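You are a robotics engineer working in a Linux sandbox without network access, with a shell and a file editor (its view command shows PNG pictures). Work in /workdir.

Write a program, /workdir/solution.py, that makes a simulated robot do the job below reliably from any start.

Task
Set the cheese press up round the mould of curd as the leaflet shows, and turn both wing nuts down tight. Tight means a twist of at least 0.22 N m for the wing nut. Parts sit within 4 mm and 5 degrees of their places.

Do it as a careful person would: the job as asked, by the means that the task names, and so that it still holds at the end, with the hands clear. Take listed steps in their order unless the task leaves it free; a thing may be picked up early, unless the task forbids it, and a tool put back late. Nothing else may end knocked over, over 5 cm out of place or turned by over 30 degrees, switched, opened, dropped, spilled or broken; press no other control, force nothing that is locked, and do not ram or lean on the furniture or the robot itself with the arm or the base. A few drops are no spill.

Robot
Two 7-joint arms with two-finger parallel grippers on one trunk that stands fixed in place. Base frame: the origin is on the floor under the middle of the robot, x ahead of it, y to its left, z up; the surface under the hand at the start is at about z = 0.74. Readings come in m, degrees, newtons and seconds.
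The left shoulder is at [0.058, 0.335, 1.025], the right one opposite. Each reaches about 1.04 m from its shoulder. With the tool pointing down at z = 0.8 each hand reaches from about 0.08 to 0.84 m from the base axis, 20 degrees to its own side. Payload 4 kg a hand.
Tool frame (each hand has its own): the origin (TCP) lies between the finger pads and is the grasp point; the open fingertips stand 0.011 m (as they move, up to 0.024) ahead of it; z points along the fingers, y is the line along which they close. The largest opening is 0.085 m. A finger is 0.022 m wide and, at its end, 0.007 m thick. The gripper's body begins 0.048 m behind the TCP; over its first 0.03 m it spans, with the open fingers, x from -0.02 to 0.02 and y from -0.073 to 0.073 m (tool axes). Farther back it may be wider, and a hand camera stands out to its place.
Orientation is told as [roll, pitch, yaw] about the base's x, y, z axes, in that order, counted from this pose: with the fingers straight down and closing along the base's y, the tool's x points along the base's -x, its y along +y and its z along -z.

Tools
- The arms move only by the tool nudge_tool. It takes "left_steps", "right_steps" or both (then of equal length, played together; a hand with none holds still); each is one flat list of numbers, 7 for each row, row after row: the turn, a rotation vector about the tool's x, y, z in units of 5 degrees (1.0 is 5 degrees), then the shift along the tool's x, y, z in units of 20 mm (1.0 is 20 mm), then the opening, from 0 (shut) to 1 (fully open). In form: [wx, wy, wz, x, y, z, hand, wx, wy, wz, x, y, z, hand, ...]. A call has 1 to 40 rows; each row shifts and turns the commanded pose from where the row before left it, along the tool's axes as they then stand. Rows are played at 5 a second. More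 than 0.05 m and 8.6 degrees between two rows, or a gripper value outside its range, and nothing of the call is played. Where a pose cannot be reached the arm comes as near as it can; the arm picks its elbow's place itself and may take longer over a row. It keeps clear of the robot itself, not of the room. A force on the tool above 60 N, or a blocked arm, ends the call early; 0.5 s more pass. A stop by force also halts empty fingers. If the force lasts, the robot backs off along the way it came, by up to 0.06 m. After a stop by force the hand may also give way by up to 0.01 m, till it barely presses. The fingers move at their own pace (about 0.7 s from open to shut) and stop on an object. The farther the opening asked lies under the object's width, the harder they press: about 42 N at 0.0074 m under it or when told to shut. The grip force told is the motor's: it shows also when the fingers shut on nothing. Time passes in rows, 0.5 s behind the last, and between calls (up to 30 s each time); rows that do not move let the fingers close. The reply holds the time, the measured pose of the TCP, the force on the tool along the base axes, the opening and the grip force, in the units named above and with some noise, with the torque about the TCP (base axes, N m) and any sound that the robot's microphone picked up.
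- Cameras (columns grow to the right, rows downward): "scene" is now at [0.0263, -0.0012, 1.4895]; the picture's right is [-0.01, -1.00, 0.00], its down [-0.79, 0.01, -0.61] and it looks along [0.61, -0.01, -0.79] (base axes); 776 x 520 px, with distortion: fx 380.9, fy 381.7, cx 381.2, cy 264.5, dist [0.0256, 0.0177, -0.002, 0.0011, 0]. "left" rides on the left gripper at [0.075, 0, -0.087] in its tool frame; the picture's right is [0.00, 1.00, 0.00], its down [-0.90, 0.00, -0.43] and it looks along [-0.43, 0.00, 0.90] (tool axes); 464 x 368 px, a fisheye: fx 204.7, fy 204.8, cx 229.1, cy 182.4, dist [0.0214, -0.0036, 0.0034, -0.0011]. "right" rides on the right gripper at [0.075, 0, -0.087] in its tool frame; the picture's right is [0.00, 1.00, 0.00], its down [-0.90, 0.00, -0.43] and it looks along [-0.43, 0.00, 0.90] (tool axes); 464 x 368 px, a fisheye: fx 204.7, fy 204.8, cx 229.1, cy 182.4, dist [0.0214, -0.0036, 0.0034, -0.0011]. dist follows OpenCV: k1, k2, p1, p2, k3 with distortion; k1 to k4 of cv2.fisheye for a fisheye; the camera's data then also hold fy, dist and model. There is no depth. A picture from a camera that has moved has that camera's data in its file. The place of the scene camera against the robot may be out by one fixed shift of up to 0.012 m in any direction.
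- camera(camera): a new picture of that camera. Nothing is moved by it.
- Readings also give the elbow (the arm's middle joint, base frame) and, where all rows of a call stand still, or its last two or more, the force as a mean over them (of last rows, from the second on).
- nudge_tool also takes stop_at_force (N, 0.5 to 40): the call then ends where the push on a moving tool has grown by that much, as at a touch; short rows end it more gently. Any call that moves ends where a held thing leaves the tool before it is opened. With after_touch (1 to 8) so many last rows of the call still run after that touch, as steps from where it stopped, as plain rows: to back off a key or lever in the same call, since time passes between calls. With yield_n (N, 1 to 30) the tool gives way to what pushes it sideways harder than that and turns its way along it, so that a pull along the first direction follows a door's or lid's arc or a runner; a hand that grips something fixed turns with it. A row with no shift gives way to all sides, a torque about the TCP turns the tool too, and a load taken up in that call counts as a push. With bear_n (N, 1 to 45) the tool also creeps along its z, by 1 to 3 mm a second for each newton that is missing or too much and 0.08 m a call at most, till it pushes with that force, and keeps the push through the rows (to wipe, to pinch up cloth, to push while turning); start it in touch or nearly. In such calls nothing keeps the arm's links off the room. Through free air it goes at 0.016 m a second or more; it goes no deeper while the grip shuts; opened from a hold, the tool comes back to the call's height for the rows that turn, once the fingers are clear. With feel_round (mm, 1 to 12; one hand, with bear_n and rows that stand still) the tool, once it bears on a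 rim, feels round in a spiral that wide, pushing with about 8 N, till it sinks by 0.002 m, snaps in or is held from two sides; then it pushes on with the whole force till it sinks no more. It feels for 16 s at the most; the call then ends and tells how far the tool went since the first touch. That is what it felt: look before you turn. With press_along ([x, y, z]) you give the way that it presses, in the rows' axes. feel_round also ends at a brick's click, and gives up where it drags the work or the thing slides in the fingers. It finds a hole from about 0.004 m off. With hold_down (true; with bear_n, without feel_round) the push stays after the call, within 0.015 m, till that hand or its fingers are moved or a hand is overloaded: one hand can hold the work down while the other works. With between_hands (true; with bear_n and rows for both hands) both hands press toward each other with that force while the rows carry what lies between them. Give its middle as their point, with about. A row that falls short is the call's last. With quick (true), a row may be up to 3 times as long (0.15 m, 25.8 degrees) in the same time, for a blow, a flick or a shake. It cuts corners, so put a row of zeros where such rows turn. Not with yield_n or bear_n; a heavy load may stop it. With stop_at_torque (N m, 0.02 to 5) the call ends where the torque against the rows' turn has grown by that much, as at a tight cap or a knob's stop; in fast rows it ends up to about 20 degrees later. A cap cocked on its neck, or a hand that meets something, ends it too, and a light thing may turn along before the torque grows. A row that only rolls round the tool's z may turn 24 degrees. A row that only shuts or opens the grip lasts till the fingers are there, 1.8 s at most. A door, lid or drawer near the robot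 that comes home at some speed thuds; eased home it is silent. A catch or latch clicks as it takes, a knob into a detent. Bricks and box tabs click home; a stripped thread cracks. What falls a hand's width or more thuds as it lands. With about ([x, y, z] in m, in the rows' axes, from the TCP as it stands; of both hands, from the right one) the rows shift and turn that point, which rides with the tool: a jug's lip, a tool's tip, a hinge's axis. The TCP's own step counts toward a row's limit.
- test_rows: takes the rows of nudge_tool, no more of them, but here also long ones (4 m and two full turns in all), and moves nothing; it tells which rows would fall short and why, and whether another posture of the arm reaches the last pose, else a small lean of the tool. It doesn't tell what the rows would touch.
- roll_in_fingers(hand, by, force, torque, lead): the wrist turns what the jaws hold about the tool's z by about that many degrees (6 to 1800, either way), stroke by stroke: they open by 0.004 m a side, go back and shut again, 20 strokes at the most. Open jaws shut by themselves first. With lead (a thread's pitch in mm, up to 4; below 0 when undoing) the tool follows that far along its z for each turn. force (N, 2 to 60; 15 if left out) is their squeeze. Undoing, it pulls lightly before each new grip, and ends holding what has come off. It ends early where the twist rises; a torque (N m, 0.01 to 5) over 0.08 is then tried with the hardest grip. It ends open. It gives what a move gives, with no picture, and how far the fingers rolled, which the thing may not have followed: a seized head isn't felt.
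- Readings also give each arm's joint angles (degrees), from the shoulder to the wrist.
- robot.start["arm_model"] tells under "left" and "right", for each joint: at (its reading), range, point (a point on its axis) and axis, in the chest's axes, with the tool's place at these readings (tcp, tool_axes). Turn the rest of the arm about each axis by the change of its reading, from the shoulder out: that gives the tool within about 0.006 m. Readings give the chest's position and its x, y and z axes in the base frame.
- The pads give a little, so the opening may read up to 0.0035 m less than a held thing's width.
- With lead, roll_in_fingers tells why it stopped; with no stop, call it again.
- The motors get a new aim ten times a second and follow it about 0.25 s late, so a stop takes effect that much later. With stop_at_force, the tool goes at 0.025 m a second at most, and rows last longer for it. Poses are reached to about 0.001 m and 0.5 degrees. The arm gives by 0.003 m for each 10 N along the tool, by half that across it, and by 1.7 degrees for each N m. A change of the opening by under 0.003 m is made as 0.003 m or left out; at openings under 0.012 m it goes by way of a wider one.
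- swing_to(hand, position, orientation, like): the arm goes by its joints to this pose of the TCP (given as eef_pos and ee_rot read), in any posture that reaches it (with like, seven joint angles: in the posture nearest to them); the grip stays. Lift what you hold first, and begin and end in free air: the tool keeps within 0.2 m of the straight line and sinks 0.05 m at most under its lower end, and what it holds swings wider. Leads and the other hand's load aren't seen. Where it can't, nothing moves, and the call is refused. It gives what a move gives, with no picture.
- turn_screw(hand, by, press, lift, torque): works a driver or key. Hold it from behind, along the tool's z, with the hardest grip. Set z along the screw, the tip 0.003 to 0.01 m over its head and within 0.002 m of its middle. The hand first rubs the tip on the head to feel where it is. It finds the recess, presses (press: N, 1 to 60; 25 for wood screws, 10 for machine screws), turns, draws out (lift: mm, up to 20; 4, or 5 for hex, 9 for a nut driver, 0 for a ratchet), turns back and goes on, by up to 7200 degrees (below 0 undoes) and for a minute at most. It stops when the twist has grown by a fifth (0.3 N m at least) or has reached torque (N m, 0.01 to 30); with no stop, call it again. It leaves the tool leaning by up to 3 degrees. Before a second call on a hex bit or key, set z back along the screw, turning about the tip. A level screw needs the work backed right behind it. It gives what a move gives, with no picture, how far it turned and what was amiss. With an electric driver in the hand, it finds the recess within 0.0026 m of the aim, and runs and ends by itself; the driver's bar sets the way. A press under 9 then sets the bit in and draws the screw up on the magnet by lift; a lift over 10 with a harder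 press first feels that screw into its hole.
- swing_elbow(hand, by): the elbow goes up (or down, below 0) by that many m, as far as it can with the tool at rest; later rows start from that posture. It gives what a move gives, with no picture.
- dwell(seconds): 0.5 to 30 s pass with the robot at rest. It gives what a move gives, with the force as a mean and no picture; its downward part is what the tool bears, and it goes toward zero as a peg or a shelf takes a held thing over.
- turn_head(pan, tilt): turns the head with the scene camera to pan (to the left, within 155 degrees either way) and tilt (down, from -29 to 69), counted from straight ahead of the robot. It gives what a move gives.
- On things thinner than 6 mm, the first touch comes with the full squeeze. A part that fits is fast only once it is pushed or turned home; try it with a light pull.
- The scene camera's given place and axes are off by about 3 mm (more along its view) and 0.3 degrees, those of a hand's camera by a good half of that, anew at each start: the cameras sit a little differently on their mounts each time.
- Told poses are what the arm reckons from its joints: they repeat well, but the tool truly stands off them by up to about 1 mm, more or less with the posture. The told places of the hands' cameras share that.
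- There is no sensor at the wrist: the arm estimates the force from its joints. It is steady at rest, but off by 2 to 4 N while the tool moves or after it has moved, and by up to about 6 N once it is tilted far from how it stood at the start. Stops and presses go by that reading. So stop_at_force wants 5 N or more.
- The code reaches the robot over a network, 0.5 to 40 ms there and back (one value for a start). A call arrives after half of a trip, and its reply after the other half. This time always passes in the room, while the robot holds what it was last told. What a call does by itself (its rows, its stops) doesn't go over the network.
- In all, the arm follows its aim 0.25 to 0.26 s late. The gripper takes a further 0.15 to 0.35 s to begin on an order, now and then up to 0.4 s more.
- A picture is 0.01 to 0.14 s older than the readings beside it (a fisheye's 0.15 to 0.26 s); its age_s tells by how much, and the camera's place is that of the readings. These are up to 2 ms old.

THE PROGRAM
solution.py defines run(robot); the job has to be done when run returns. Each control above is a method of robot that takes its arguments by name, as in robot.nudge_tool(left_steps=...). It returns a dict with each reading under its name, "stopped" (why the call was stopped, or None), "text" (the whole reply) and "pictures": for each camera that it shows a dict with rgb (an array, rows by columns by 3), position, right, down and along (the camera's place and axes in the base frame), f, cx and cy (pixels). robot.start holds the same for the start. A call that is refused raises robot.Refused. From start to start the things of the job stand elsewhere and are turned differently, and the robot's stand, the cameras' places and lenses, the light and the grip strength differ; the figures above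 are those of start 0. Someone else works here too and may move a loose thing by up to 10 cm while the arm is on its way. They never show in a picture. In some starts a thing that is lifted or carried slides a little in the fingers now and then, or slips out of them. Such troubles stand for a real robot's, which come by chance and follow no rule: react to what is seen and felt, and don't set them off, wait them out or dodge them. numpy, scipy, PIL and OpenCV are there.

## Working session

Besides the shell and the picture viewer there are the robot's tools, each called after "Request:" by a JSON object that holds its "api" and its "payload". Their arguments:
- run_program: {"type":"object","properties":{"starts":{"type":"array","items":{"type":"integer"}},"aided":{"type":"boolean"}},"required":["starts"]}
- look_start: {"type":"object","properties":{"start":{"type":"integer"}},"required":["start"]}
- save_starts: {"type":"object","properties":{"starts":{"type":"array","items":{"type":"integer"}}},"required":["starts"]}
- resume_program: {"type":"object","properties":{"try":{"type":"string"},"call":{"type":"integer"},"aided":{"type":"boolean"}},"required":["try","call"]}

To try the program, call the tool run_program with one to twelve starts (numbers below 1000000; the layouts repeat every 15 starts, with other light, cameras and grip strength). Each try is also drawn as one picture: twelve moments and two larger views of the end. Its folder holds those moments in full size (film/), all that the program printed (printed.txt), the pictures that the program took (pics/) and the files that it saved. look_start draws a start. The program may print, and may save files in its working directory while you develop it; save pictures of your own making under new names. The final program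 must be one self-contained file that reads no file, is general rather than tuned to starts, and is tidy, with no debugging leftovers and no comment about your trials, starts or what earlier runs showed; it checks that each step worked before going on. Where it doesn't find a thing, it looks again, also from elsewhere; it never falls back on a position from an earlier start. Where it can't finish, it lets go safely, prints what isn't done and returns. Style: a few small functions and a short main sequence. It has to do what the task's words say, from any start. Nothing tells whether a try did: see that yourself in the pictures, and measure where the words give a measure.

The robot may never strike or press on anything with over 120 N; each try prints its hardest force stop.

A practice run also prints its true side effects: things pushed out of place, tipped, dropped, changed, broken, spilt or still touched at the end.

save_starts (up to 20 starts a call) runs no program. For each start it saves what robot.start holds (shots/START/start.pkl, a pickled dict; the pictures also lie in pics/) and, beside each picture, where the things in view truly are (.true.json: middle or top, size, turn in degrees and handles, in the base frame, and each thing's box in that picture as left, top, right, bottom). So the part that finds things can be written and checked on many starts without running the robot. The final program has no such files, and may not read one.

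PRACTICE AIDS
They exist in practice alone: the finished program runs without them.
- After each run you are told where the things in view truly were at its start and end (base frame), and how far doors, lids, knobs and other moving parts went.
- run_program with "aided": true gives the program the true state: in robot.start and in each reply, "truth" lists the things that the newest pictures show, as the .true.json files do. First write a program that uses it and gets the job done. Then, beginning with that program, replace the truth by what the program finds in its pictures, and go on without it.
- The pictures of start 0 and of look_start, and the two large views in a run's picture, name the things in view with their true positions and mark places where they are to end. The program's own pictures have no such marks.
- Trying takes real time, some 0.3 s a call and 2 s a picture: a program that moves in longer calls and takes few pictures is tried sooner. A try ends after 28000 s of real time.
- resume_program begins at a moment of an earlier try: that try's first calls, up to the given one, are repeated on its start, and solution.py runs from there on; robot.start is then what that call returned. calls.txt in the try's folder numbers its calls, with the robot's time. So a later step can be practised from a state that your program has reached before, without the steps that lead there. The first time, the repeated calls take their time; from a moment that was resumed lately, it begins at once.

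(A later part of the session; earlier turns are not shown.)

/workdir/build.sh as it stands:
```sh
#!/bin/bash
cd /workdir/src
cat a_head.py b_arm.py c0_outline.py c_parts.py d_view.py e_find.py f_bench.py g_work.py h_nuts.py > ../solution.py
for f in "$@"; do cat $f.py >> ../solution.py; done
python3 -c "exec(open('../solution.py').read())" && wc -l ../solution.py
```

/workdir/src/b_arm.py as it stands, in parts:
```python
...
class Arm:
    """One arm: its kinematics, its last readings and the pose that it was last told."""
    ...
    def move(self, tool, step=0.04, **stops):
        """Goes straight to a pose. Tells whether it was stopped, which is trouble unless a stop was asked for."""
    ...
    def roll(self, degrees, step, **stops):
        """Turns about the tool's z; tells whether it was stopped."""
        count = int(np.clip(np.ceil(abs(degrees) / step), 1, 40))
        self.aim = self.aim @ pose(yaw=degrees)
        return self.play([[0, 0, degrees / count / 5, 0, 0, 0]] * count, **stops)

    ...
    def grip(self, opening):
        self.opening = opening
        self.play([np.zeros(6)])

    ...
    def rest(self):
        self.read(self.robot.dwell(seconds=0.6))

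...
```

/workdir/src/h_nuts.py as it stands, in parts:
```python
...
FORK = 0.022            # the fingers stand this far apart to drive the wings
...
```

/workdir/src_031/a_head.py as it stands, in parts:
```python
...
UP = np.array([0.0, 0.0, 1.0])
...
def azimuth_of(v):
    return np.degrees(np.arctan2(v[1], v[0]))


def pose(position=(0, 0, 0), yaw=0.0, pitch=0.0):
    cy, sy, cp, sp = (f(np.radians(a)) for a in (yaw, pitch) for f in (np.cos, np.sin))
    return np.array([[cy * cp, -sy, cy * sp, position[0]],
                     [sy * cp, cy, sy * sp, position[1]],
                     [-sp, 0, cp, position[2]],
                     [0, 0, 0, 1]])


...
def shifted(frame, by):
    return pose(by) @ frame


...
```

```bash
cd /workdir && awk '$2>1895 && $2<1930' runs/032_start65/calls.txt; awk '$2>1490 && $2<1528' runs/032_start56/calls.txt; cat src/x_lib.py src/x_test.py src/x_nut.py
```

```text
1019 1897.2 s nudge_tool
1020 1901.3 s nudge_tool
1021 1902.0 s nudge_tool
1022 1903.1 s dwell
1023 1904.3 s nudge_tool
1024 1905.4 s dwell
1025 1906.3 s nudge_tool
1026 1907.4 s nudge_tool
1027 1909.0 s nudge_tool
1028 1910.1 s dwell
1029 1911.3 s nudge_tool
1030 1912.4 s dwell
1031 1913.3 s nudge_tool
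1032 1914.8 s nudge_tool
1033 1917.4 s nudge_tool
1034 1918.5 s dwell
1035 1920.4 s nudge_tool
1036 1921.5 s dwell
1037 1922.6 s nudge_tool
1038 1923.9 s nudge_tool
1039 1925.9 s nudge_tool
1040 1928.8 s swing_to
754 1494.0 s nudge_tool
755 1495.5 s nudge_tool
756 1497.1 s nudge_tool
757 1497.8 s nudge_tool
758 1498.9 s dwell
759 1500.0 s nudge_tool
760 1501.1 s dwell
761 1502.0 s nudge_tool
762 1503.1 s nudge_tool
763 1504.6 s nudge_tool
764 1505.7 s dwell
765 1506.8 s nudge_tool
766 1507.9 s dwell
767 1508.8 s nudge_tool
768 1509.9 s nudge_tool
769 1512.2 s nudge_tool
770 1512.9 s nudge_tool
771 1514.0 s dwell
772 1515.1 s nudge_tool
773 1516.2 s dwell
774 1517.1 s nudge_tool
775 1518.2 s nudge_tool
776 1520.6 s nudge_tool
777 1521.7 s dwell
778 1522.8 s nudge_tool
779 1523.9 s dwell
780 1525.2 s nudge_tool
781 1526.3 s nudge_tool
782 1527.0 s nudge_tool

import pickle
np.set_printoptions(precision=4, suppress=True, linewidth=170)
KINDS=[DISH,MOULD,DISC,BLOCK,WOOD_BAR,SPRING,METAL_BAR,COLLAR,NUT]
N=[0]
UPR={w:k for k,v in LYING.items() for w in v}
TN=dict(zip(KINDS+[LYING_NUT,BASE],['whey dish','cheese mould','yellow pressing disc','red pusher block','wooden pressing bar','spring','metal top bar','brass collar','wing nut','wing nut','cheese press base']))
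for l,k in UPR.items(): TN[l]=TN[k]
def shot(arm,tag,cam=None,**kw):
    r=arm.robot.camera(camera=cam or arm.name); N[0]+=1
    pickle.dump(dict(pic=r['pictures'][cam or arm.name],tag=tag,tool=arm.pose,w=arm.width,side=arm.name,truth=r.get('truth'),**kw),open(f'v{N[0]:03d}_{tag}.pkl','wb'))
    return r['truth']
def say(a,tag):
    print(tag,a.name,'t',a.reply['time_s'],'p',a.pose[:3,3],'err',np.round((a.pose-a.aim)[:3,3]*1000,1),'F',a.force,'M',a.moment,'w',a.width,'j',np.round(a.joints),(a.reply['stopped'] or '')[:60])
def to_part(t):
    k=[k for k in KINDS if TN[k]==t['name']]
    if not k: return None
    k=k[0]; c=t['centre']
    if k is NUT and t['tilt']>60: return Part(LYING_NUT,pose([c[0],c[1],t['foot_top_z'][0]],t['yaw']-90))
    return Part(k,pose([c[0],c[1],c[2]-k.height/2],t['yaw']))
def near(truth,name,c):
    L=[t for t in truth if t['name']==name.replace('lying ','')]
    if not L: print('   NOT LISTED',name); return None
    return min(L,key=lambda t:np.linalg.norm(np.array(t['centre'])-c))
def brief(t): return t and (t['name'],t['centre'],t['yaw'],t['tilt'],t['foot_top_z'])

def force(bench,part,kind,tilt):
    seen=look_down(bench,part,kind)
    if not seen or seen.kind is kind: raise Lost('not seen')
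    st=[t for t in S['truth'] if t['name']=='wing nut']; t0=min(st,key=lambda t:np.linalg.norm(t['centre']-seen.place))
    O=bench.obstacles(seen); plan=plan_move(bench.arms,[replace(k,tilts=(tilt,)) for k in fetching(seen.kind)[1::2]],seen.frame,spins(seen.frame,15),O)
    if plan.cost>100: log('RESULT no plan',tilt); return seen
    a=plan.arm; bench.make_way(a); a.travel(shifted(plan.source@plan.hold,UP*0.06))
    try: pick_up(bench,plan,plan.source)
    except Trouble as e: log('RESULT',tilt,e,W[0],brief(t0)); put_back(bench); return seen
    w=a.width; bench.loose.remove(seen); set_down(bench,plan.goal)
    p=left_in(plan.goal,seen,kind); bench.loose.append(p)
    t=near(shot(a,'up'),TN[kind],p.place); log('RESULT',tilt,round(plan.cost),W[0],w,brief(t0)[3:],np.round(p.place,3),brief(t)[1:])
    return p
W=[0]; _grip=Arm.grip
def grip(self,o):
    _grip(self,o)
    if o==0: W[0]=self.width
Arm.grip=grip
def run(robot):
    bench=Bench(robot); S['bench']=bench; S['kind']='nut'
    bench.locate(NUT)
    for nut in [p for p in bench.loose if p.kind.name==NUT.name]:
      try:
        for tilt in (40,55,25,40,0): nut=force(bench,nut,NUT,tilt)
      except (Lost,Trouble) as t: log('RESULT',t); put_back(bench)
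    _print('t',S['t'])
def still(a):
    a.read(a.robot.dwell(seconds=0.6)); return a.moment[2]
def run(robot):
    arms=[Arm(robot,'left'),Arm(robot,'right')]
    for a,y in zip(arms,(0.088,-0.088)):
        T=shot(a,'scene','scene'); c=np.array([0.61,y,0.94]); t=near(T,'wing nut',c); print(brief(t))
        mid=azimuth_of(c-a.shoulder)
        h=mid+110+((t['yaw']-mid-110+90)%180-90)
        z=0.930+0.003+fingertip(0.022)
        a.opening=0.05
        a.travel(tool_pose([0.61,y,z+0.05],mid,0))
        a.move(tool_pose([0.61,y,z+0.05],h,0),turn=22)
        a.settle(tool_pose([0.61,y,z],h,0)); say(a,'down')
        done=False
        for k in range(16):
            a.grip(0.022); p=a.aim[:3,3]
            if k<10:
                a.move(tool_pose(p,h-110,0),turn=23); a.move(tool_pose(p,h-219,0),turn=23)
                print(k,brief(near(a.reply['truth'],'wing nut',c)),a.reply['time_s'])
            else:
                for d in range(39,220,15):
                    a.move(tool_pose(p,h-d,0),turn=8); m1=still(a); w=a.width; t=near(a.reply['truth'],'wing nut',c); yaw=a.coordinates(a.pose)[3]
                    a.grip(0.028); m2=still(a)
                    mb=near(a.reply['truth'],'metal top bar',c)
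                    print(k,d,'dM',round(m1-m2,3),'m',m1,'w',w,'hand',round(yaw,1),t['yaw'],t['foot_top_z'],'bar',mb['yaw'],mb['tilt'],mb['centre'],a.force,a.reply.get('sound'))
                    if abs(m1-m2)>0.33: done=True; break
                    a.grip(0.022)
            a.grip(0.05)
            if done: break
            a.move(tool_pose(p,h-110,0),turn=23); a.move(tool_pose(p-UP*0.0006,h,0),turn=23)
        print(a.reply['text'])
        a.move(shifted(a.aim,UP*0.05)); T=shot(a,'nut_after')
        for t in T: print('   ',brief(t))
        a.park()
```

```bash
cd /workdir && cat > src/x_jump.py <<'E'

def mount_error_of(p,t): return np.zeros(6)
class Rb:
    def __init__(s,r): s.r=r; s.start=dict(r.start); s.start['pictures']={'left':None,'right':None}
    def __getattr__(s,k): return getattr(s.r,k)
OUT=[]
def log(*a): OUT.append(' '.join(map(str,a))); open('log.txt','w').write('\n'.join(OUT)+'\n')
def state(a):
    T=a.reply.get('truth') or []
    n=[t for t in T if t['name']=='wing nut']; b=[t for t in T if t['name']=='cheese press base']
    return ' '.join(f"{t['centre']}/{t['yaw']:.0f}/{t['tilt']}" for t in n+b)
_read=Arm.read
def read(self,reply):
    r=_read(self,reply); log(f"{reply['time_s']:.1f} h {azimuth_of(self.pose[:,0]):.1f} p {np.round(self.pose[:3,3]*1000,1)} w {self.width} gf {reply[self.name+'_grip_force']} M {self.moment[2]:.2f} F {self.force}",state(self),(r or '')[20:70]); return r
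Arm.read=read
def run(robot):
    a=Arm(Rb(robot),'left'); a.opening=0.034
    a.roll(-6,3); a.grip(FORK); a.roll(7.5,1.5); log(a.reply['text']); a.rest(); a.grip(0.034); log(a.reply['text']); a.rest()
    for k in range(6):
        a.roll(-6,3); a.grip(FORK); a.roll(6,1.5); a.rest(); a.grip(0.034); a.rest(); log('')
E
./build.sh x_lib x_jump
```

```text
1370 ../solution.py
```

Request:
{"api": "resume_program", "payload": {"try": "032_start65", "call": 1030, "aided": true}}

```text
start 65: the program ran to its end; ended at 1961 s after 42 calls; force stops 0; side effects: none; picture: runs/033_start65/film.png
truly, at the start (base frame, m): whey dish middle [0.773, 0.215, 0.75], turned -82.0 degrees; cheese mould middle [0.78, -0.393, 0.77], turned 16.0 degrees; yellow pressing disc middle [0.627, 0.149, 0.755], turned -81.0 degrees; red pusher block middle [0.638, -0.278, 0.758], turned 158.0 degrees; wooden pressing bar middle [0.514, 0.222, 0.749], turned 87.0 degrees; metal top bar middle [0.544, -0.342, 0.745], turned 108.0 degrees; spring middle [0.639, 0.311, 0.756], turned -144.0 degrees; brass collar middle [0.634, 0.254, 0.744], turned 64.0 degrees; spring middle [0.761, -0.3, 0.756], turned 29.0 degrees; brass collar middle [0.606, -0.492, 0.744], turned -48.0 degrees; wing nut middle [0.845, 0.02, 0.748], turned -70.0 degrees; wing nut middle [0.645, -0.379, 0.748], turned 79.0 degrees; cheese press base middle [0.71, -0.05, 0.838], turned -90.0 degrees
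truly, at the end (base frame, m): whey dish middle [0.703, -0.053, 0.779], turned -179.0 degrees; cheese mould middle [0.703, -0.053, 0.803], turned 101.0 degrees; yellow pressing disc middle [0.703, -0.054, 0.822], turned -138.0 degrees; red pusher block middle [0.703, -0.054, 0.835], turned 97.0 degrees; wooden pressing bar middle [0.704, -0.053, 0.862], turned 86.0 degrees; metal top bar middle [0.704, -0.054, 0.908], turned -95.0 degrees; spring middle [0.711, 0.035, 0.887], turned 74.0 degrees; brass collar middle [0.697, -0.142, 0.916], turned 36.0 degrees; spring middle [0.696, -0.141, 0.886], turned 70.0 degrees; brass collar middle [0.711, 0.033, 0.918], turned 13.0 degrees; wing nut middle [0.71, 0.033, 0.933], turned 97.0 degrees; wing nut middle [0.696, -0.142, 0.932], turned -85.0 degrees; cheese press base middle [0.703, -0.054, 0.838], turned -95.0 degrees; leaflet middle [1.045, 0.167, 0.873], turned -90.0 degrees
```

```bash
cd /workdir && cut -c1-260 runs/033_start65/log.txt | head -90
```

```text
1912.4 h -116.8 p [709.6  37.7 952.1] w 0.0345 gf 0.1 M 0.03 F [-1.  -0.4 -1.4] [0.711, 0.038, 0.933]/101/0 [0.709, -0.138, 0.932]/-81/0 [0.71, -0.05, 0.838]/-91/0 
1913.3 h -110.9 p [709.7  38.3 952.6] w 0.0345 gf 0.1 M 0.01 F [-1.7 -1.5 -1.1] [0.711, 0.038, 0.933]/101/0 [0.709, -0.138, 0.932]/-81/0 [0.71, -0.05, 0.838]/-91/0 
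1914.8 h -110.9 p [709.7  38.2 952.5] w 0.0223 gf 0.0 M 0.01 F [-1.7 -1.4 -1.1] [0.711, 0.038, 0.933]/101/0 [0.709, -0.138, 0.932]/-81/0 [0.71, -0.05, 0.838]/-91/0 
1917.0 h -116.8 p [709.1  36.  952.6] w 0.0209 gf 28.4 M 0.91 F [ 2.4 -5.2 -0.9] [0.71, 0.035, 0.933]/98/0 [0.701, -0.141, 0.932]/-84/0 [0.706, -0.053, 0.838]/-93/0 
time_s: 1917.0
left_eef_pos: [0.7091, 0.036, 0.9526]
left_ee_rot: [-5.5, 0.5, 63.2]
left_force: [2.4, -5.2, -0.9]
left_moment: [-0.09, 0.21, 0.91]
left_grip_width: 0.0209
left_grip_force: 28.4
left_joint angles: [26.5, 61.5, 14.8, 22.2, -14.2, 91.4, 95.8]
left_elbow: [0.394, 0.17, 1.224]
right_eef_pos: [0.36, -0.4199, 1.03]
right_ee_rot: [0.2, -0.1, 165.2]
right_force: [1.7, 0.7, -0.3]
right_moment: [-0.13, -0.08, 0.02]
right_grip_width: 0.0557
right_grip_force: 0.0
right_joint angles: [64.2, 8.3, 91.4, 108.9, -8.4, 71.5, 15.2]
right_elbow: [0.1001, -0.2749, 1.44]
left joints allow a turn about the tool's z of: [80.0, -280.0]
chest position: [0.0, 0.0002, 1.025]
chest axes: [[1.0, 0.0, -0.0001], [0.0, 1.0, 0.0001], [0.0001, -0.0001, 1.0]]
head pan, tilt: [-7.7, 49.1]
1918.2 h -118.5 p [709.4  38.2 951.7] w 0.022 gf 0.6 M -0.04 F [-3.5  0.5 -1.8] [0.71, 0.033, 0.933]/97/0 [0.696, -0.142, 0.932]/-85/0 [0.703, -0.054, 0.838]/-94/0 
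1919.1 h -118.5 p [710.3  38.1 952.4] w 0.0339 gf 0.0 M -0.03 F [-2.4 -0.1 -1.3] [0.71, 0.033, 0.933]/97/0 [0.696, -0.142, 0.932]/-85/0 [0.703, -0.054, 0.838]/-94/0 
time_s: 1919.1
left_eef_pos: [0.7103, 0.0381, 0.9524]
left_ee_rot: [-5.6, -0.3, 61.5]
left_force: [-2.4, -0.1, -1.3]
left_mean force: [-2.53, -0.13, -1.65]
left_moment: [-0.01, -0.31, -0.03]
left_grip_width: 0.0339
left_grip_force: 0.0
left_joint angles: [26.7, 61.4, 14.9, 22.5, -13.5, 91.2, 97.5]
left_elbow: [0.3929, 0.1692, 1.225]
right_eef_pos: [0.36, -0.4197, 1.0301]
right_ee_rot: [0.2, -0.1, 165.2]
right_force: [1.7, 0.8, 0.0]
right_mean force: [1.62, 0.7, 0.08]
right_moment: [-0.08, -0.07, 0.05]
right_grip_width: 0.0557
right_grip_force: 0.1
right_joint angles: [64.2, 8.3, 91.4, 108.9, -8.4, 71.5, 15.2]
right_elbow: [0.1001, -0.2749, 1.44]
left joints allow a turn about the tool's z of: [80.0, -280.0]
chest position: [-0.0001, 0.0003, 1.025]
chest axes: [[1.0, 0.0, 0.0], [0.0, 1.0, 0.0], [0.0, 0.0, 1.0]]
head pan, tilt: [-7.7, 49.1]
1920.2 h -118.5 p [710.2  38.  952.7] w 0.0339 gf 0.0 M -0.03 F [-2.3  0.  -1.3] [0.71, 0.033, 0.933]/97/0 [0.696, -0.142, 0.932]/-85/0 [0.703, -0.054, 0.838]/-94/0 
1921.1 h -112.6 p [710.   37.5 953.1] w 0.0339 gf 0.1 M -0.02 F [-1.7 -1.3 -1.2] [0.71, 0.033, 0.933]/97/0 [0.696, -0.142, 0.932]/-85/0 [0.703, -0.054, 0.838]/-94/0 
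1922.2 h -112.6 p [709.9  37.6 952.5] w 0.022 gf 0.1 M 0.00 F [-1.4 -1.7 -0.5] [0.71, 0.033, 0.933]/97/0 [0.696, -0.142, 0.932]/-85/0 [0.703, -0.054, 0.838]/-94/0 
1923.6 h -118.3 p [709.4  38.1 952.4] w 0.0223 gf 0.1 M 0.00 F [-1.9 -0.8 -1.5] [0.71, 0.033, 0.933]/97/0 [0.696, -0.142, 0.932]/-85/0 [0.703, -0.054, 0.838]/-94/0 
1924.7 h -118.3 p [709.4  38.2 952.1] w 0.022 gf 0.5 M 0.00 F [-1.6 -0.8 -1.5] [0.71, 0.033, 0.933]/97/0 [0.696, -0.142, 0.932]/-85/0 [0.703, -0.054, 0.838]/-94/0 
1925.8 h -118.3 p [709.6  38.2 952.7] w 0.0339 gf 0.0 M 0.03 F [-1.  -1.3 -1.9] [0.71, 0.033, 0.933]/97/0 [0.696, -0.142, 0.932]/-85/0 [0.703, -0.054, 0.838]/-94/0 
1926.9 h -118.3 p [709.7  38.2 952.6] w 0.0339 gf 0.0 M 0.03 F [-0.9 -1.2 -1.9] [0.71, 0.033, 0.933]/97/0 [0.696, -0.142, 0.932]/-85/0 [0.703, -0.054, 0.838]/-94/0 

1927.8 h -112.6 p [709.5  37.4 953.2] w 0.0339 gf 0.1 M -0.08 F [-0.7 -0.9 -1.8] [0.71, 0.033, 0.933]/97/0 [0.696, -0.142, 0.932]/-85/0 [0.703, -0.054, 0.838]/-94/0 
1929.0 h -112.6 p [709.6  37.5 953. ] w 0.022 gf 0.0 M -0.08 F [-0.6 -0.8 -2. ] [0.71, 0.033, 0.933]/97/0 [0.696, -0.142, 0.932]/-85/0 [0.703, -0.054, 0.838]/-94/0 
1930.3 h -118.5 p [709.1  37.9 952.8] w 0.0223 gf 0.7 M 0.03 F [-2.8 -1.  -2.2] [0.71, 0.033, 0.933]/97/0 [0.696, -0.142, 0.932]/-85/0 [0.703, -0.054, 0.838]/-94/0 
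1931.4 h -118.5 p [709.   38.1 952.7] w 0.0223 gf 0.2 M 0.02 F [-2.4 -0.9 -1.4] [0.71, 0.033, 0.933]/97/0 [0.696, -0.142, 0.932]/-85/0 [0.703, -0.054, 0.838]/-94/0 
1932.5 h -118.5 p [709.5  38.1 952.8] w 0.0345 gf 0.0 M 0.04 F [-1.6 -0.2 -1.5] [0.71, 0.033, 0.933]/97/0 [0.696, -0.142, 0.932]/-85/0 [0.703, -0.054, 0.838]/-95/0 
1933.6 h -118.5 p [709.4  38.1 952.7] w 0.0345 gf 0.1 M 0.05 F [-1.7 -0.2 -1.6] [0.71, 0.033, 0.933]/97/0 [0.696, -0.142, 0.932]/-85/0 [0.703, -0.054, 0.838]/-95/0 

1934.5 h -112.6 p [709.9  37.9 952.5] w 0.0345 gf 0.1 M 0.01 F [-3.4 -0.9 -1.6] [0.71, 0.033, 0.933]/97/0 [0.696, -0.142, 0.932]/-85/0 [0.703, -0.054, 0.838]/-95/0 
1935.7 h -112.6 p [709.9  38.  952.6] w 0.0223 gf 0.0 M 0.01 F [-3.4 -0.9 -1.7] [0.71, 0.033, 0.933]/97/0 [0.696, -0.142, 0.932]/-85/0 [0.703, -0.054, 0.838]/-95/0 
1937.0 h -118.4 p [709.4  37.8 952.6] w 0.0223 gf 0.1 M 0.06 F [-3.1 -1.9 -0.4] [0.71, 0.033, 0.933]/97/0 [0.696, -0.142, 0.932]/-85/0 [0.703, -0.054, 0.838]/-95/0 
1938.1 h -118.4 p [709.5  37.8 952.9] w 0.0223 gf 0.5 M 0.06 F [-3.1 -1.6 -0.5] [0.71, 0.033, 0.933]/97/0 [0.696, -0.142, 0.932]/-85/0 [0.703, -0.054, 0.838]/-95/0 
1939.2 h -118.4 p [709.5  37.8 953. ] w 0.0345 gf 0.2 M 0.05 F [-2.2 -1.9  0.1] [0.71, 0.033, 0.933]/97/0 [0.696, -0.142, 0.932]/-85/0 [0.703, -0.054, 0.838]/-95/0 
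1940.3 h -118.4 p [709.5  37.8 952.8] w 0.0345 gf 0.1 M 0.05 F [-2.2 -1.9  0. ] [0.71, 0.033, 0.933]/97/0 [0.696, -0.142, 0.932]/-85/0 [0.703, -0.054, 0.838]/-95/0 

1941.3 h -112.7 p [709.7  38.1 953. ] w 0.0345 gf 0.0 M 0.03 F [-1.1 -1.2 -0.7] [0.71, 0.033, 0.933]/97/0 [0.696, -0.142, 0.932]/-85/0 [0.703, -0.054, 0.838]/-95/0 
1942.4 h -112.7 p [709.7  38.1 953. ] w 0.0223 gf 0.2 M 0.04 F [-1.1 -1.2 -0.7] [0.71, 0.033, 0.933]/97/0 [0.696, -0.142, 0.932]/-85/0 [0.703, -0.054, 0.838]/-95/0 
1943.7 h -118.6 p [709.3  37.6 953.1] w 0.0223 gf 0.1 M -0.01 F [-1.6 -0.1 -0.4] [0.71, 0.033, 0.933]/97/0 [0.696, -0.142, 0.932]/-85/0 [0.703, -0.054, 0.838]/-95/0 
1944.8 h -118.5 p [709.4  37.9 952.8] w 0.0223 gf 0.0 M 0.00 F [-1.8 -0.3 -0.4] [0.71, 0.033, 0.933]/97/0 [0.696, -0.142, 0.932]/-85/0 [0.703, -0.054, 0.838]/-95/0 
1946.1 h -118.5 p [710.1  38.  952.8] w 0.0345 gf 0.1 M -0.03 F [-1.2  0.2 -0.2] [0.71, 0.033, 0.933]/97/0 [0.696, -0.142, 0.932]/-85/0 [0.703, -0.054, 0.838]/-95/0 
1947.3 h -118.5 p [710.1  37.9 953.1] w 0.0345 gf 0.1 M -0.04 F [-1.3  0.2 -0.2] [0.71, 0.033, 0.933]/97/0 [0.696, -0.142, 0.932]/-85/0 [0.703, -0.054, 0.838]/-95/0 

1948.2 h -112.6 p [709.8  37.8 952.4] w 0.0345 gf 0.1 M 0.01 F [ 0.1 -1.7 -1.8] [0.71, 0.033, 0.933]/97/0 [0.696, -0.142, 0.932]/-85/0 [0.703, -0.054, 0.838]/-95/0 
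1949.3 h -112.6 p [709.8  38.1 953. ] w 0.0223 gf 0.0 M -0.02 F [-0.8 -1.6 -1.8] [0.71, 0.033, 0.933]/97/0 [0.696, -0.142, 0.932]/-85/0 [0.703, -0.054, 0.838]/-95/0 
1950.6 h -118.2 p [709.4  37.5 952.5] w 0.0223 gf 0.1 M 0.01 F [-2.3 -0.8 -0.3] [0.71, 0.033, 0.933]/97/0 [0.696, -0.142, 0.932]/-85/0 [0.703, -0.054, 0.838]/-95/0 
1951.7 h -118.2 p [709.5  37.7 952.3] w 0.0223 gf 0.1 M 0.02 F [-2.4 -0.8 -0.2] [0.71, 0.033, 0.933]/97/0 [0.696, -0.142, 0.932]/-85/0 [0.703, -0.054, 0.838]/-95/0 
1952.9 h -118.7 p [709.5  37.8 952.2] w 0.0345 gf 0.0 M 0.00 F [-1.8 -0.8 -0.3] [0.71, 0.033, 0.933]/97/0 [0.696, -0.142, 0.932]/-85/0 [0.703, -0.054, 0.838]/-95/0 
1954.0 h -118.7 p [709.5  37.8 952.3] w 0.0345 gf 0.0 M 0.01 F [-1.8 -0.8 -0.4] [0.71, 0.033, 0.933]/97/0 [0.696, -0.142, 0.932]/-85/0 [0.703, -0.054, 0.838]/-95/0 

1954.9 h -112.3 p [709.6  38.2 953.5] w 0.0345 gf 0.1 M -0.05 F [-1.6 -1.9 -1.5] [0.71, 0.033, 0.933]/97/0 [0.696, -0.142, 0.932]/-85/0 [0.703, -0.054, 0.838]/-95/0 
1956.0 h -112.3 p [709.6  38.2 952.6] w 0.0223 gf 0.1 M 0.02 F [-1.6 -1.6 -1.3] [0.71, 0.033, 0.933]/97/0 [0.696, -0.142, 0.932]/-85/0 [0.703, -0.054, 0.838]/-95/0 
1957.3 h -118.4 p [709.5  37.1 952.7] w 0.0229 gf 0.9 M 0.10 F [-0.6 -2.6 -1.1] [0.71, 0.033, 0.933]/97/0 [0.696, -0.142, 0.932]/-85/0 [0.703, -0.054, 0.838]/-95/0 
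1958.5 h -118.4 p [709.5  37.2 952.8] w 0.0229 gf 0.4 M 0.09 F [-0.5 -3.1 -1.1] [0.71, 0.033, 0.933]/97/0 [0.696, -0.142, 0.932]/-85/0 [0.703, -0.054, 0.838]/-95/0 
```

```bash
cd /workdir && python3 - <<'E'
s=open('src/x_jump.py').read()
s=s[:s.index('_read=Arm.read')]+'''
def nut(a):
    T=a.reply.get('truth') or []
    n=[t for t in T if t['name']=='wing nut']
    return min(n,key=lambda t:np.linalg.norm(t['centre']-a.pose[:3,3]))
def load(a,tag,back,opening,pace,limit,span):
    a.roll(-back,6); a.grip(opening); a.rest(); m0=a.moment[2]; h0=azimuth_of(a.pose[:,0]); w0=a.width
    st=a.roll(span,pace,stop_at_torque=limit); m1=a.moment[2]; w1=a.width; g1=a.reply['left_grip_force']; h1=azimuth_of(a.pose[:,0])
    a.rest(); m2=a.moment[2]; w2=a.width; g2=a.reply['left_grip_force']; F=a.force
    a.grip(0.034); a.rest(); m3=a.moment[2]
    log(f'{tag} turned {h0-h1:.1f} lag {(nut(a)["yaw"]-h1)%180:.0f} stop {bool(st)} M0 {m0:.2f} at stop {m1-m3:.2f} rest {m2-m3:.2f} w {w0} {w1} {w2} gf {g1} {g2} F {F}',state(a))
def run(robot):
    a=Arm(Rb(robot),'left'); a.opening=0.034; rng=np.random.default_rng(1)
    for k in range(12): load(a,'fork1.5/.27',rng.uniform(6,12),FORK,1.5,.27,30)
    for k in range(12): load(a,'fork1.5/.40',rng.uniform(6,12),FORK,1.5,.40,30)
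    for k in range(12): load(a,'fork0.5/.35',rng.uniform(6,9),FORK,.5,.35,20)
    a.roll(-20,6); a.move(shifted(a.aim,-UP*0.004))
    for k in range(10): load(a,'hub0.4/.40',3,0,.4,.40,16)
'''
open('src/x_jump.py','w').write(s)
E
./build.sh x_lib x_jump
```

```text
1379 ../solution.py
```

Request:
{"api": "resume_program", "payload": {"try": "032_start65", "call": 1030, "aided": true}}

```text
start 65: the program ran to its end; ended at 2505 s after 324 calls; force stops 0; side effects: none; picture: runs/034_start65/film.png
truly, at the start (base frame, m): whey dish middle [0.773, 0.215, 0.75], turned -82.0 degrees; cheese mould middle [0.78, -0.393, 0.77], turned 16.0 degrees; yellow pressing disc middle [0.627, 0.149, 0.755], turned -81.0 degrees; red pusher block middle [0.638, -0.278, 0.758], turned 158.0 degrees; wooden pressing bar middle [0.514, 0.222, 0.749], turned 87.0 degrees; metal top bar middle [0.544, -0.342, 0.745], turned 108.0 degrees; spring middle [0.639, 0.311, 0.756], turned -144.0 degrees; brass collar middle [0.634, 0.254, 0.744], turned 64.0 degrees; spring middle [0.761, -0.3, 0.756], turned 29.0 degrees; brass collar middle [0.606, -0.492, 0.744], turned -48.0 degrees; wing nut middle [0.845, 0.02, 0.748], turned -70.0 degrees; wing nut middle [0.645, -0.379, 0.748], turned 79.0 degrees; cheese press base middle [0.71, -0.05, 0.838], turned -90.0 degrees
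truly, at the end (base frame, m): whey dish middle [0.711, 0.017, 0.779], turned -138.0 degrees; cheese mould middle [0.71, 0.017, 0.803], turned 143.0 degrees; yellow pressing disc middle [0.711, 0.017, 0.822], turned -96.0 degrees; red pusher block middle [0.711, 0.016, 0.835], turned 139.0 degrees; wooden pressing bar middle [0.711, 0.017, 0.862], turned 127.0 degrees; metal top bar middle [0.712, 0.016, 0.908], turned -53.0 degrees; spring middle [0.658, 0.088, 0.887], turned 116.0 degrees; brass collar middle [0.765, -0.053, 0.916], turned 77.0 degrees; spring middle [0.764, -0.053, 0.886], turned 112.0 degrees; brass collar middle [0.658, 0.087, 0.918], turned 59.0 degrees; wing nut middle [0.659, 0.087, 0.933], turned 139.0 degrees; wing nut middle [0.765, -0.054, 0.932], turned -43.0 degrees; cheese press base middle [0.712, 0.016, 0.838], turned -53.0 degrees
```

```bash
cd /workdir && cut -c1-230 runs/034_start65/log.txt | sed 's#/0 # #g'
```

```text
fork1.5/.27 turned 10.0 lag 30 stop True M0 -0.06 at stop 0.57 rest 0.00 w 0.0223 0.0232 0.022 gf 16.5 0.1 F [-1.9 -2.5 -1. ] [0.709, 0.029, 0.933]/92 [0.681, -0.144, 0.932]/-89 [0.695, -0.058, 0.838]/-99/0
fork1.5/.27 turned 27.5 lag 46 stop True M0 0.04 at stop 0.13 rest 0.14 w 0.022 0.0244 0.0244 gf 21.3 21.0 F [-1.4  0.7 -3.2] [0.709, 0.029, 0.933]/92 [0.681, -0.144, 0.932]/-89 [0.695, -0.058, 0.838]/-99/0
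fork1.5/.27 turned 6.2 lag 46 stop True M0 0.04 at stop 0.20 rest 0.20 w 0.0229 0.0244 0.0244 gf 20.0 20.5 F [-1.3 -0.8 -1.1] [0.709, 0.029, 0.933]/92 [0.681, -0.144, 0.932]/-89 [0.695, -0.058, 0.838]/-99/0
fork1.5/.27 turned 12.0 lag 46 stop True M0 0.07 at stop 0.15 rest 0.18 w 0.022 0.0244 0.0244 gf 20.4 21.0 F [-2.8 -0.8 -0.4] [0.709, 0.029, 0.933]/92 [0.681, -0.144, 0.932]/-89 [0.695, -0.058, 0.838]/-99/0
fork1.5/.27 turned 5.3 lag 44 stop True M0 0.00 at stop 0.11 rest 0.12 w 0.0223 0.0241 0.0241 gf 18.6 19.3 F [-2.5 -0.9 -1. ] [0.709, 0.029, 0.933]/92 [0.681, -0.144, 0.932]/-89 [0.695, -0.058, 0.838]/-99/0
fork1.5/.27 turned 8.0 lag 44 stop True M0 0.05 at stop 0.14 rest 0.16 w 0.022 0.0241 0.0241 gf 18.2 18.5 F [-3.  -0.8 -0.4] [0.709, 0.029, 0.933]/92 [0.681, -0.144, 0.932]/-89 [0.695, -0.058, 0.838]/-99/0
fork1.5/.27 turned 12.1 lag 45 stop True M0 0.04 at stop 0.13 rest 0.14 w 0.0215 0.0244 0.0244 gf 19.8 19.0 F [-2.6  0.3  0.6] [0.709, 0.029, 0.933]/92 [0.681, -0.144, 0.932]/-89 [0.695, -0.058, 0.838]/-99/0
fork1.5/.27 turned 8.1 lag 45 stop True M0 0.10 at stop 0.15 rest 0.15 w 0.022 0.0244 0.0244 gf 19.3 19.2 F [-2.6 -0.7 -2.2] [0.709, 0.029, 0.933]/92 [0.681, -0.144, 0.932]/-89 [0.695, -0.058, 0.838]/-99/0
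fork1.5/.27 turned 7.6 lag 44 stop True M0 -0.01 at stop 0.19 rest 0.20 w 0.022 0.0241 0.0241 gf 18.9 18.9 F [-1.3 -0.5  1. ] [0.709, 0.029, 0.933]/92 [0.681, -0.144, 0.932]/-89 [0.695, -0.058, 0.838]/-99/0
fork1.5/.27 turned 6.9 lag 45 stop True M0 0.02 at stop 0.14 rest 0.14 w 0.0223 0.0241 0.0241 gf 19.5 19.1 F [-2.2  0.8 -1.2] [0.709, 0.029, 0.933]/92 [0.681, -0.144, 0.932]/-89 [0.695, -0.058, 0.838]/-99/0
fork1.5/.27 turned 11.4 lag 46 stop True M0 -0.01 at stop 0.18 rest 0.19 w 0.022 0.0244 0.0244 gf 20.1 19.4 F [-2.9 -1.1 -1.4] [0.709, 0.029, 0.933]/92 [0.681, -0.144, 0.932]/-89 [0.695, -0.058, 0.838]/-99/0
fork1.5/.27 turned 8.2 lag 46 stop True M0 0.05 at stop 0.17 rest 0.18 w 0.0223 0.0244 0.0244 gf 19.9 19.3 F [-1.6  1.8 -1.2] [0.709, 0.029, 0.933]/92 [0.681, -0.144, 0.932]/-89 [0.695, -0.058, 0.838]/-99/0
fork1.5/.40 turned 7.2 lag 45 stop True M0 0.01 at stop 0.16 rest 0.16 w 0.0223 0.0244 0.0244 gf 20.4 19.7 F [-3.6  0.1  0.9] [0.709, 0.029, 0.933]/92 [0.681, -0.144, 0.932]/-89 [0.695, -0.058, 0.838]/-99/0
fork1.5/.40 turned 10.2 lag 45 stop True M0 0.03 at stop 0.20 rest 0.21 w 0.022 0.0244 0.0244 gf 20.0 19.7 F [-3.   0.6 -0.3] [0.709, 0.029, 0.933]/92 [0.681, -0.144, 0.932]/-89 [0.695, -0.058, 0.838]/-99/0
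fork1.5/.40 turned 12.1 lag 50 stop True M0 0.05 at stop 0.11 rest 0.11 w 0.0223 0.0252 0.0252 gf 20.6 20.7 F [-2.5  0.3 -1.8] [0.709, 0.029, 0.933]/92 [0.681, -0.144, 0.932]/-89 [0.695, -0.058, 0.838]/-99/0
fork1.5/.40 turned 29.2 lag 72 stop False M0 0.17 at stop 0.43 rest 0.43 w 0.0232 0.0281 0.0281 gf 27.2 27.1 F [2.6 2.1 0. ] [0.708, 0.03, 0.933]/93 [0.681, -0.144, 0.932]/-89 [0.694, -0.057, 0.838]/-99/0
fork1.5/.40 turned 24.5 lag 93 stop True M0 0.17 at stop -0.03 rest -0.01 w 0.0273 0.0212 0.0229 gf 0.1 0.1 F [ 0.  -0.3 -0.6] [0.7, 0.034, 0.933]/96 [0.681, -0.141, 0.932]/-86 [0.69, -0.053, 0.838]/-96/0
fork1.5/.40 turned -330.0 lag 115 stop False M0 0.02 at stop 0.07 rest 0.07 w 0.0223 0.022 0.0223 gf 0.4 0.9 F [ 5.9 -4.   1.6] [0.697, 0.035, 0.933]/97 [0.681, -0.14, 0.932]/-86 [0.689, -0.053, 0.838]/-95/0
fork1.5/.40 turned 26.7 lag 138 stop False M0 0.08 at stop 0.24 rest 0.22 w 0.022 0.022 0.0215 gf 0.1 0.0 F [ 6.5 -6.8  4.8] [0.686, 0.04, 0.933]/100 [0.68, -0.136, 0.932]/-82 [0.683, -0.048, 0.838]/-92/0
fork1.5/.40 turned 12.7 lag 147 stop False M0 -0.01 at stop 0.14 rest 0.14 w 0.0215 0.0212 0.0212 gf 0.1 0.0 F [ 7.5 -7.2  5.4] [0.68, 0.045, 0.933]/104 [0.687, -0.131, 0.932]/-78 [0.683, -0.043, 0.838]/-88/0
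fork1.5/.40 turned 14.1 lag 154 stop False M0 0.02 at stop 0.13 rest 0.15 w 0.0215 0.0212 0.0212 gf 0.1 0.0 F [ 8.1 -7.2  7.9] [0.676, 0.051, 0.933]/108 [0.697, -0.124, 0.932]/-73 [0.687, -0.036, 0.838]/-83/0
fork1.5/.40 turned 9.0 lag 166 stop False M0 0.17 at stop 0.15 rest 0.15 w 0.0223 0.0223 0.0223 gf 0.1 0.0 F [ 7.6 -8.9 10.3] [0.672, 0.062, 0.933]/118 [0.721, -0.107, 0.932]/-64 [0.696, -0.023, 0.838]/-74/0
fork1.5/.40 turned 11.6 lag 173 stop False M0 0.16 at stop 0.13 rest 0.11 w 0.0229 0.022 0.022 gf 0.0 0.1 F [10.2 -5.4  8.2] [0.668, 0.068, 0.934]/123 [0.733, -0.096, 0.932]/-59 [0.701, -0.013, 0.838]/-68/0
fork1.5/.40 turned 13.9 lag 180 stop False M0 0.11 at stop 0.17 rest 0.17 w 0.0212 0.0209 0.0209 gf 0.1 0.0 F [ 9.7 -4.5 10. ] [0.663, 0.071, 0.935]/127/1 [0.738, -0.088, 0.934]/-55/1 [0.702, -0.008, 0.84]/-65/1
fork0.5/.35 turned 9.8 lag 10 stop False M0 0.28 at stop 0.23 rest 0.22 w 0.0215 0.0215 0.0215 gf 0.0 0.2 F [  8.3 -10.8  12.6] [0.658, 0.084, 0.934]/137/1 [0.761, -0.059, 0.933]/-45/1 [0.71, 0.013, 0.839]/-54/1
fork0.5/.35 turned 7.7 lag 12 stop True M0 0.20 at stop -0.13 rest -0.11 w 0.022 0.022 0.022 gf 0.0 0.7 F [-1.7 -1.7  1.5] [0.659, 0.087, 0.933]/139 [0.765, -0.054, 0.932]/-43 [0.712, 0.016, 0.838]/-53/0
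fork0.5/.35 turned 7.6 lag 12 stop False M0 0.06 at stop 0.09 rest 0.09 w 0.022 0.022 0.022 gf 0.0 0.0 F [-0.9 -2.3 -0.8] [0.659, 0.087, 0.933]/139 [0.765, -0.054, 0.932]/-43 [0.712, 0.016, 0.838]/-53/0
fork0.5/.35 turned 7.2 lag 12 stop False M0 -0.02 at stop 0.02 rest 0.01 w 0.022 0.022 0.022 gf 0.0 0.1 F [-2.6 -3.6  0. ] [0.659, 0.087, 0.933]/139 [0.765, -0.054, 0.932]/-43 [0.712, 0.016, 0.838]/-53/0
fork0.5/.35 turned 5.2 lag 10 stop False M0 0.15 at stop 0.00 rest 0.00 w 0.022 0.022 0.022 gf 0.0 0.1 F [-2.2 -4.1  0.7] [0.659, 0.087, 0.933]/139 [0.765, -0.054, 0.932]/-43 [0.712, 0.016, 0.838]/-53/0
fork0.5/.35 turned 8.3 lag 10 stop False M0 0.19 at stop 0.02 rest 0.02 w 0.022 0.022 0.022 gf 0.1 0.0 F [-0.7 -3.   0.7] [0.659, 0.087, 0.933]/139 [0.765, -0.054, 0.932]/-43 [0.712, 0.016, 0.838]/-53/0
fork0.5/.35 turned 7.6 lag 10 stop False M0 0.19 at stop 0.01 rest 0.01 w 0.022 0.022 0.022 gf 0.0 0.0 F [-1.4 -2.5  0.7] [0.659, 0.087, 0.933]/139 [0.765, -0.054, 0.932]/-43 [0.712, 0.016, 0.838]/-53/0
fork0.5/.35 turned 6.7 lag 10 stop False M0 0.16 at stop -0.12 rest -0.13 w 0.022 0.022 0.022 gf 0.0 0.1 F [-1.4 -3.2 -2. ] [0.659, 0.087, 0.933]/139 [0.765, -0.054, 0.932]/-43 [0.712, 0.016, 0.838]/-53/0
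fork0.5/.35 turned 8.6 lag 11 stop False M0 0.17 at stop 0.01 rest 0.02 w 0.022 0.022 0.022 gf 0.1 0.1 F [-1.6 -0.5  0.5] [0.659, 0.087, 0.933]/139 [0.765, -0.054, 0.932]/-43 [0.712, 0.016, 0.838]/-53/0
fork0.5/.35 turned 9.0 lag 11 stop False M0 0.09 at stop 0.00 rest 0.01 w 0.022 0.022 0.022 gf 0.0 0.0 F [-1.8 -3.3  0.8] [0.659, 0.087, 0.933]/139 [0.765, -0.054, 0.932]/-43 [0.712, 0.016, 0.838]/-53/0
fork0.5/.35 turned 7.9 lag 12 stop False M0 -0.02 at stop 0.05 rest 0.04 w 0.022 0.022 0.022 gf 0.1 0.3 F [-0.8 -3.3  0.3] [0.659, 0.087, 0.933]/139 [0.765, -0.054, 0.932]/-43 [0.712, 0.016, 0.838]/-53/0
fork0.5/.35 turned 8.8 lag 12 stop False M0 0.14 at stop 0.04 rest 0.03 w 0.022 0.022 0.022 gf 0.0 0.2 F [ 0.2 -1.9 -0.2] [0.659, 0.087, 0.933]/139 [0.765, -0.054, 0.932]/-43 [0.712, 0.016, 0.838]/-53/0
hub0.4/.40 turned 15.7 lag 5 stop False M0 0.05 at stop -0.01 rest -0.01 w 0.0 0.0 0.0 gf 32.1 31.9 F [-1.3 -2.4 -0.6] [0.659, 0.087, 0.933]/139 [0.765, -0.054, 0.932]/-43 [0.712, 0.016, 0.838]/-53/0
hub0.4/.40 turned 9.8 lag 12 stop False M0 0.12 at stop 0.01 rest 0.01 w 0.0 0.0 0.0 gf 32.7 32.8 F [-2.8 -2.8 -0.9] [0.659, 0.087, 0.933]/139 [0.765, -0.054, 0.932]/-43 [0.712, 0.016, 0.838]/-53/0
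hub0.4/.40 turned 3.4 lag 13 stop False M0 0.13 at stop 0.05 rest 0.00 w 0.0 0.0 0.0 gf 33.2 32.8 F [-0.7 -3.4 -0.1] [0.659, 0.087, 0.933]/139 [0.765, -0.054, 0.932]/-43 [0.712, 0.016, 0.838]/-53/0
hub0.4/.40 turned 6.5 lag 16 stop False M0 0.22 at stop 0.01 rest 0.00 w 0.0 0.0 0.0 gf 32.8 33.1 F [-0.7 -2.1  1.5] [0.659, 0.087, 0.933]/139 [0.765, -0.054, 0.932]/-43 [0.712, 0.016, 0.838]/-53/0
hub0.4/.40 turned 5.7 lag 19 stop False M0 0.13 at stop 0.02 rest 0.02 w 0.0 0.0 0.0 gf 32.5 32.8 F [-0.4 -2.  -0.4] [0.659, 0.087, 0.933]/139 [0.765, -0.054, 0.932]/-43 [0.712, 0.016, 0.838]/-53/0
hub0.4/.40 turned 8.0 lag 24 stop False M0 0.22 at stop 0.00 rest 0.01 w 0.0 0.0 0.0 gf 33.1 32.9 F [ 0.7 -1.8  0.6] [0.659, 0.087, 0.933]/139 [0.765, -0.054, 0.932]/-43 [0.712, 0.016, 0.838]/-53/0
hub0.4/.40 turned 9.3 lag 31 stop False M0 0.19 at stop 0.00 rest 0.01 w 0.0 0.0 0.0 gf 32.7 32.5 F [-0.4 -2.7  2.1] [0.659, 0.087, 0.933]/139 [0.765, -0.054, 0.932]/-43 [0.712, 0.016, 0.838]/-53/0
hub0.4/.40 turned 11.1 lag 40 stop False M0 0.20 at stop 0.00 rest 0.01 w 0.0 0.0 0.0 gf 33.1 33.1 F [-1.5 -2.9  2.2] [0.659, 0.087, 0.933]/139 [0.765, -0.054, 0.932]/-43 [0.712, 0.016, 0.838]/-53/0
hub0.4/.40 turned 12.1 lag 50 stop False M0 0.25 at stop 0.00 rest 0.00 w 0.0 0.0 0.0 gf 32.8 32.8 F [-1.2 -2.   0.5] [0.659, 0.087, 0.933]/139 [0.765, -0.054, 0.932]/-43 [0.712, 0.016, 0.838]/-53/0
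hub0.4/.40 turned 13.5 lag 61 stop False M0 0.12 at stop -0.02 rest 0.01 w 0.0 0.0 0.0 gf 32.9 32.9 F [-0.3 -3.1  2.4] [0.659, 0.087, 0.933]/139 [0.765, -0.054, 0.932]/-43 [0.712, 0.016, 0.838]/-53/0
```

```bash
cd /workdir && python3 - <<'E'
s=open('src/x_jump.py').read()
s=s[:s.index('def run(robot):')]+'''
def gone(a): return np.linalg.norm(np.array(nut(a)['centre'][:2])-a.pose[:2,3])>0.004
def align(a,lag=0): a.roll(-(((nut(a)["yaw"]-azimuth_of(a.aim[:,0]))+90)%180-90)+lag,10)
def run(robot):
    a=Arm(Rb(robot),'left'); a.opening=0.034; rng=np.random.default_rng(1)
    align(a); a.move(shifted(a.aim,-UP*0.002)); a.rest(); m0=a.moment[2]; a.grip(0); h0=azimuth_of(a.pose[:,0])
    for d in [0,1,1,1,1,2,2,4,4,4,4,2,2,2,1,1,1,1,1,1]:
        if d: a.roll(d,1)
        m=a.moment[2]; a.rest(); log(f'step {h0-azimuth_of(a.pose[:,0]):.1f} M {m-m0:.2f} rest {a.moment[2]-m0:.2f} w {a.width} gf {a.reply["left_grip_force"]} F {a.force}',state(a))
        if gone(a) or a.moment[2]-m0>0.85: break
    a.grip(0.034)
    for tag,pace,limit,lag in (('a',1.5,.3,0),('b',1.5,.3,26),('c',.75,.35,0),('d',.75,.35,26),('e',1.5,.5,10)):
        for k in range(6):
            if gone(a): return log('moved')
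            align(a,lag+rng.uniform(-2,2)); load(a,f'{tag} {pace} {limit}',0.5,0,pace,limit,40*pace)
'''
open('src/x_jump.py','w').write(s)
E
./build.sh x_lib x_jump
```

```text
1387 ../solution.py
```

Request:
{"api": "resume_program", "payload": {"try": "032_start65", "call": 1030, "aided": true}}

```text
start 65: the program ran to its end; ended at 2176 s after 176 calls; force stops 0; side effects: none; picture: runs/035_start65/film.png
truly, at the start (base frame, m): whey dish middle [0.773, 0.215, 0.75], turned -82.0 degrees; cheese mould middle [0.78, -0.393, 0.77], turned 16.0 degrees; yellow pressing disc middle [0.627, 0.149, 0.755], turned -81.0 degrees; red pusher block middle [0.638, -0.278, 0.758], turned 158.0 degrees; wooden pressing bar middle [0.514, 0.222, 0.749], turned 87.0 degrees; metal top bar middle [0.544, -0.342, 0.745], turned 108.0 degrees; spring middle [0.639, 0.311, 0.756], turned -144.0 degrees; brass collar middle [0.634, 0.254, 0.744], turned 64.0 degrees; spring middle [0.761, -0.3, 0.756], turned 29.0 degrees; brass collar middle [0.606, -0.492, 0.744], turned -48.0 degrees; wing nut middle [0.845, 0.02, 0.748], turned -70.0 degrees; wing nut middle [0.645, -0.379, 0.748], turned 79.0 degrees; cheese press base middle [0.71, -0.05, 0.838], turned -90.0 degrees
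truly, at the end (base frame, m): whey dish middle [0.71, -0.049, 0.779], turned -175.0 degrees; cheese mould middle [0.709, -0.049, 0.803], turned 105.0 degrees; yellow pressing disc middle [0.71, -0.049, 0.822], turned -134.0 degrees; red pusher block middle [0.71, -0.05, 0.835], turned 101.0 degrees; wooden pressing bar middle [0.71, -0.049, 0.862], turned 89.0 degrees; metal top bar middle [0.71, -0.05, 0.908], turned -91.0 degrees; spring middle [0.712, 0.039, 0.887], turned 78.0 degrees; brass collar middle [0.709, -0.138, 0.916], turned 40.0 degrees; spring middle [0.709, -0.137, 0.886], turned 74.0 degrees; brass collar middle [0.712, 0.038, 0.918], turned 17.0 degrees; wing nut middle [0.711, 0.038, 0.933], turned 101.0 degrees; wing nut middle [0.709, -0.138, 0.932], turned -81.0 degrees; cheese press base middle [0.71, -0.05, 0.838], turned -91.0 degrees; leaflet middle [1.045, 0.167, 0.873], turned -90.0 degrees
```

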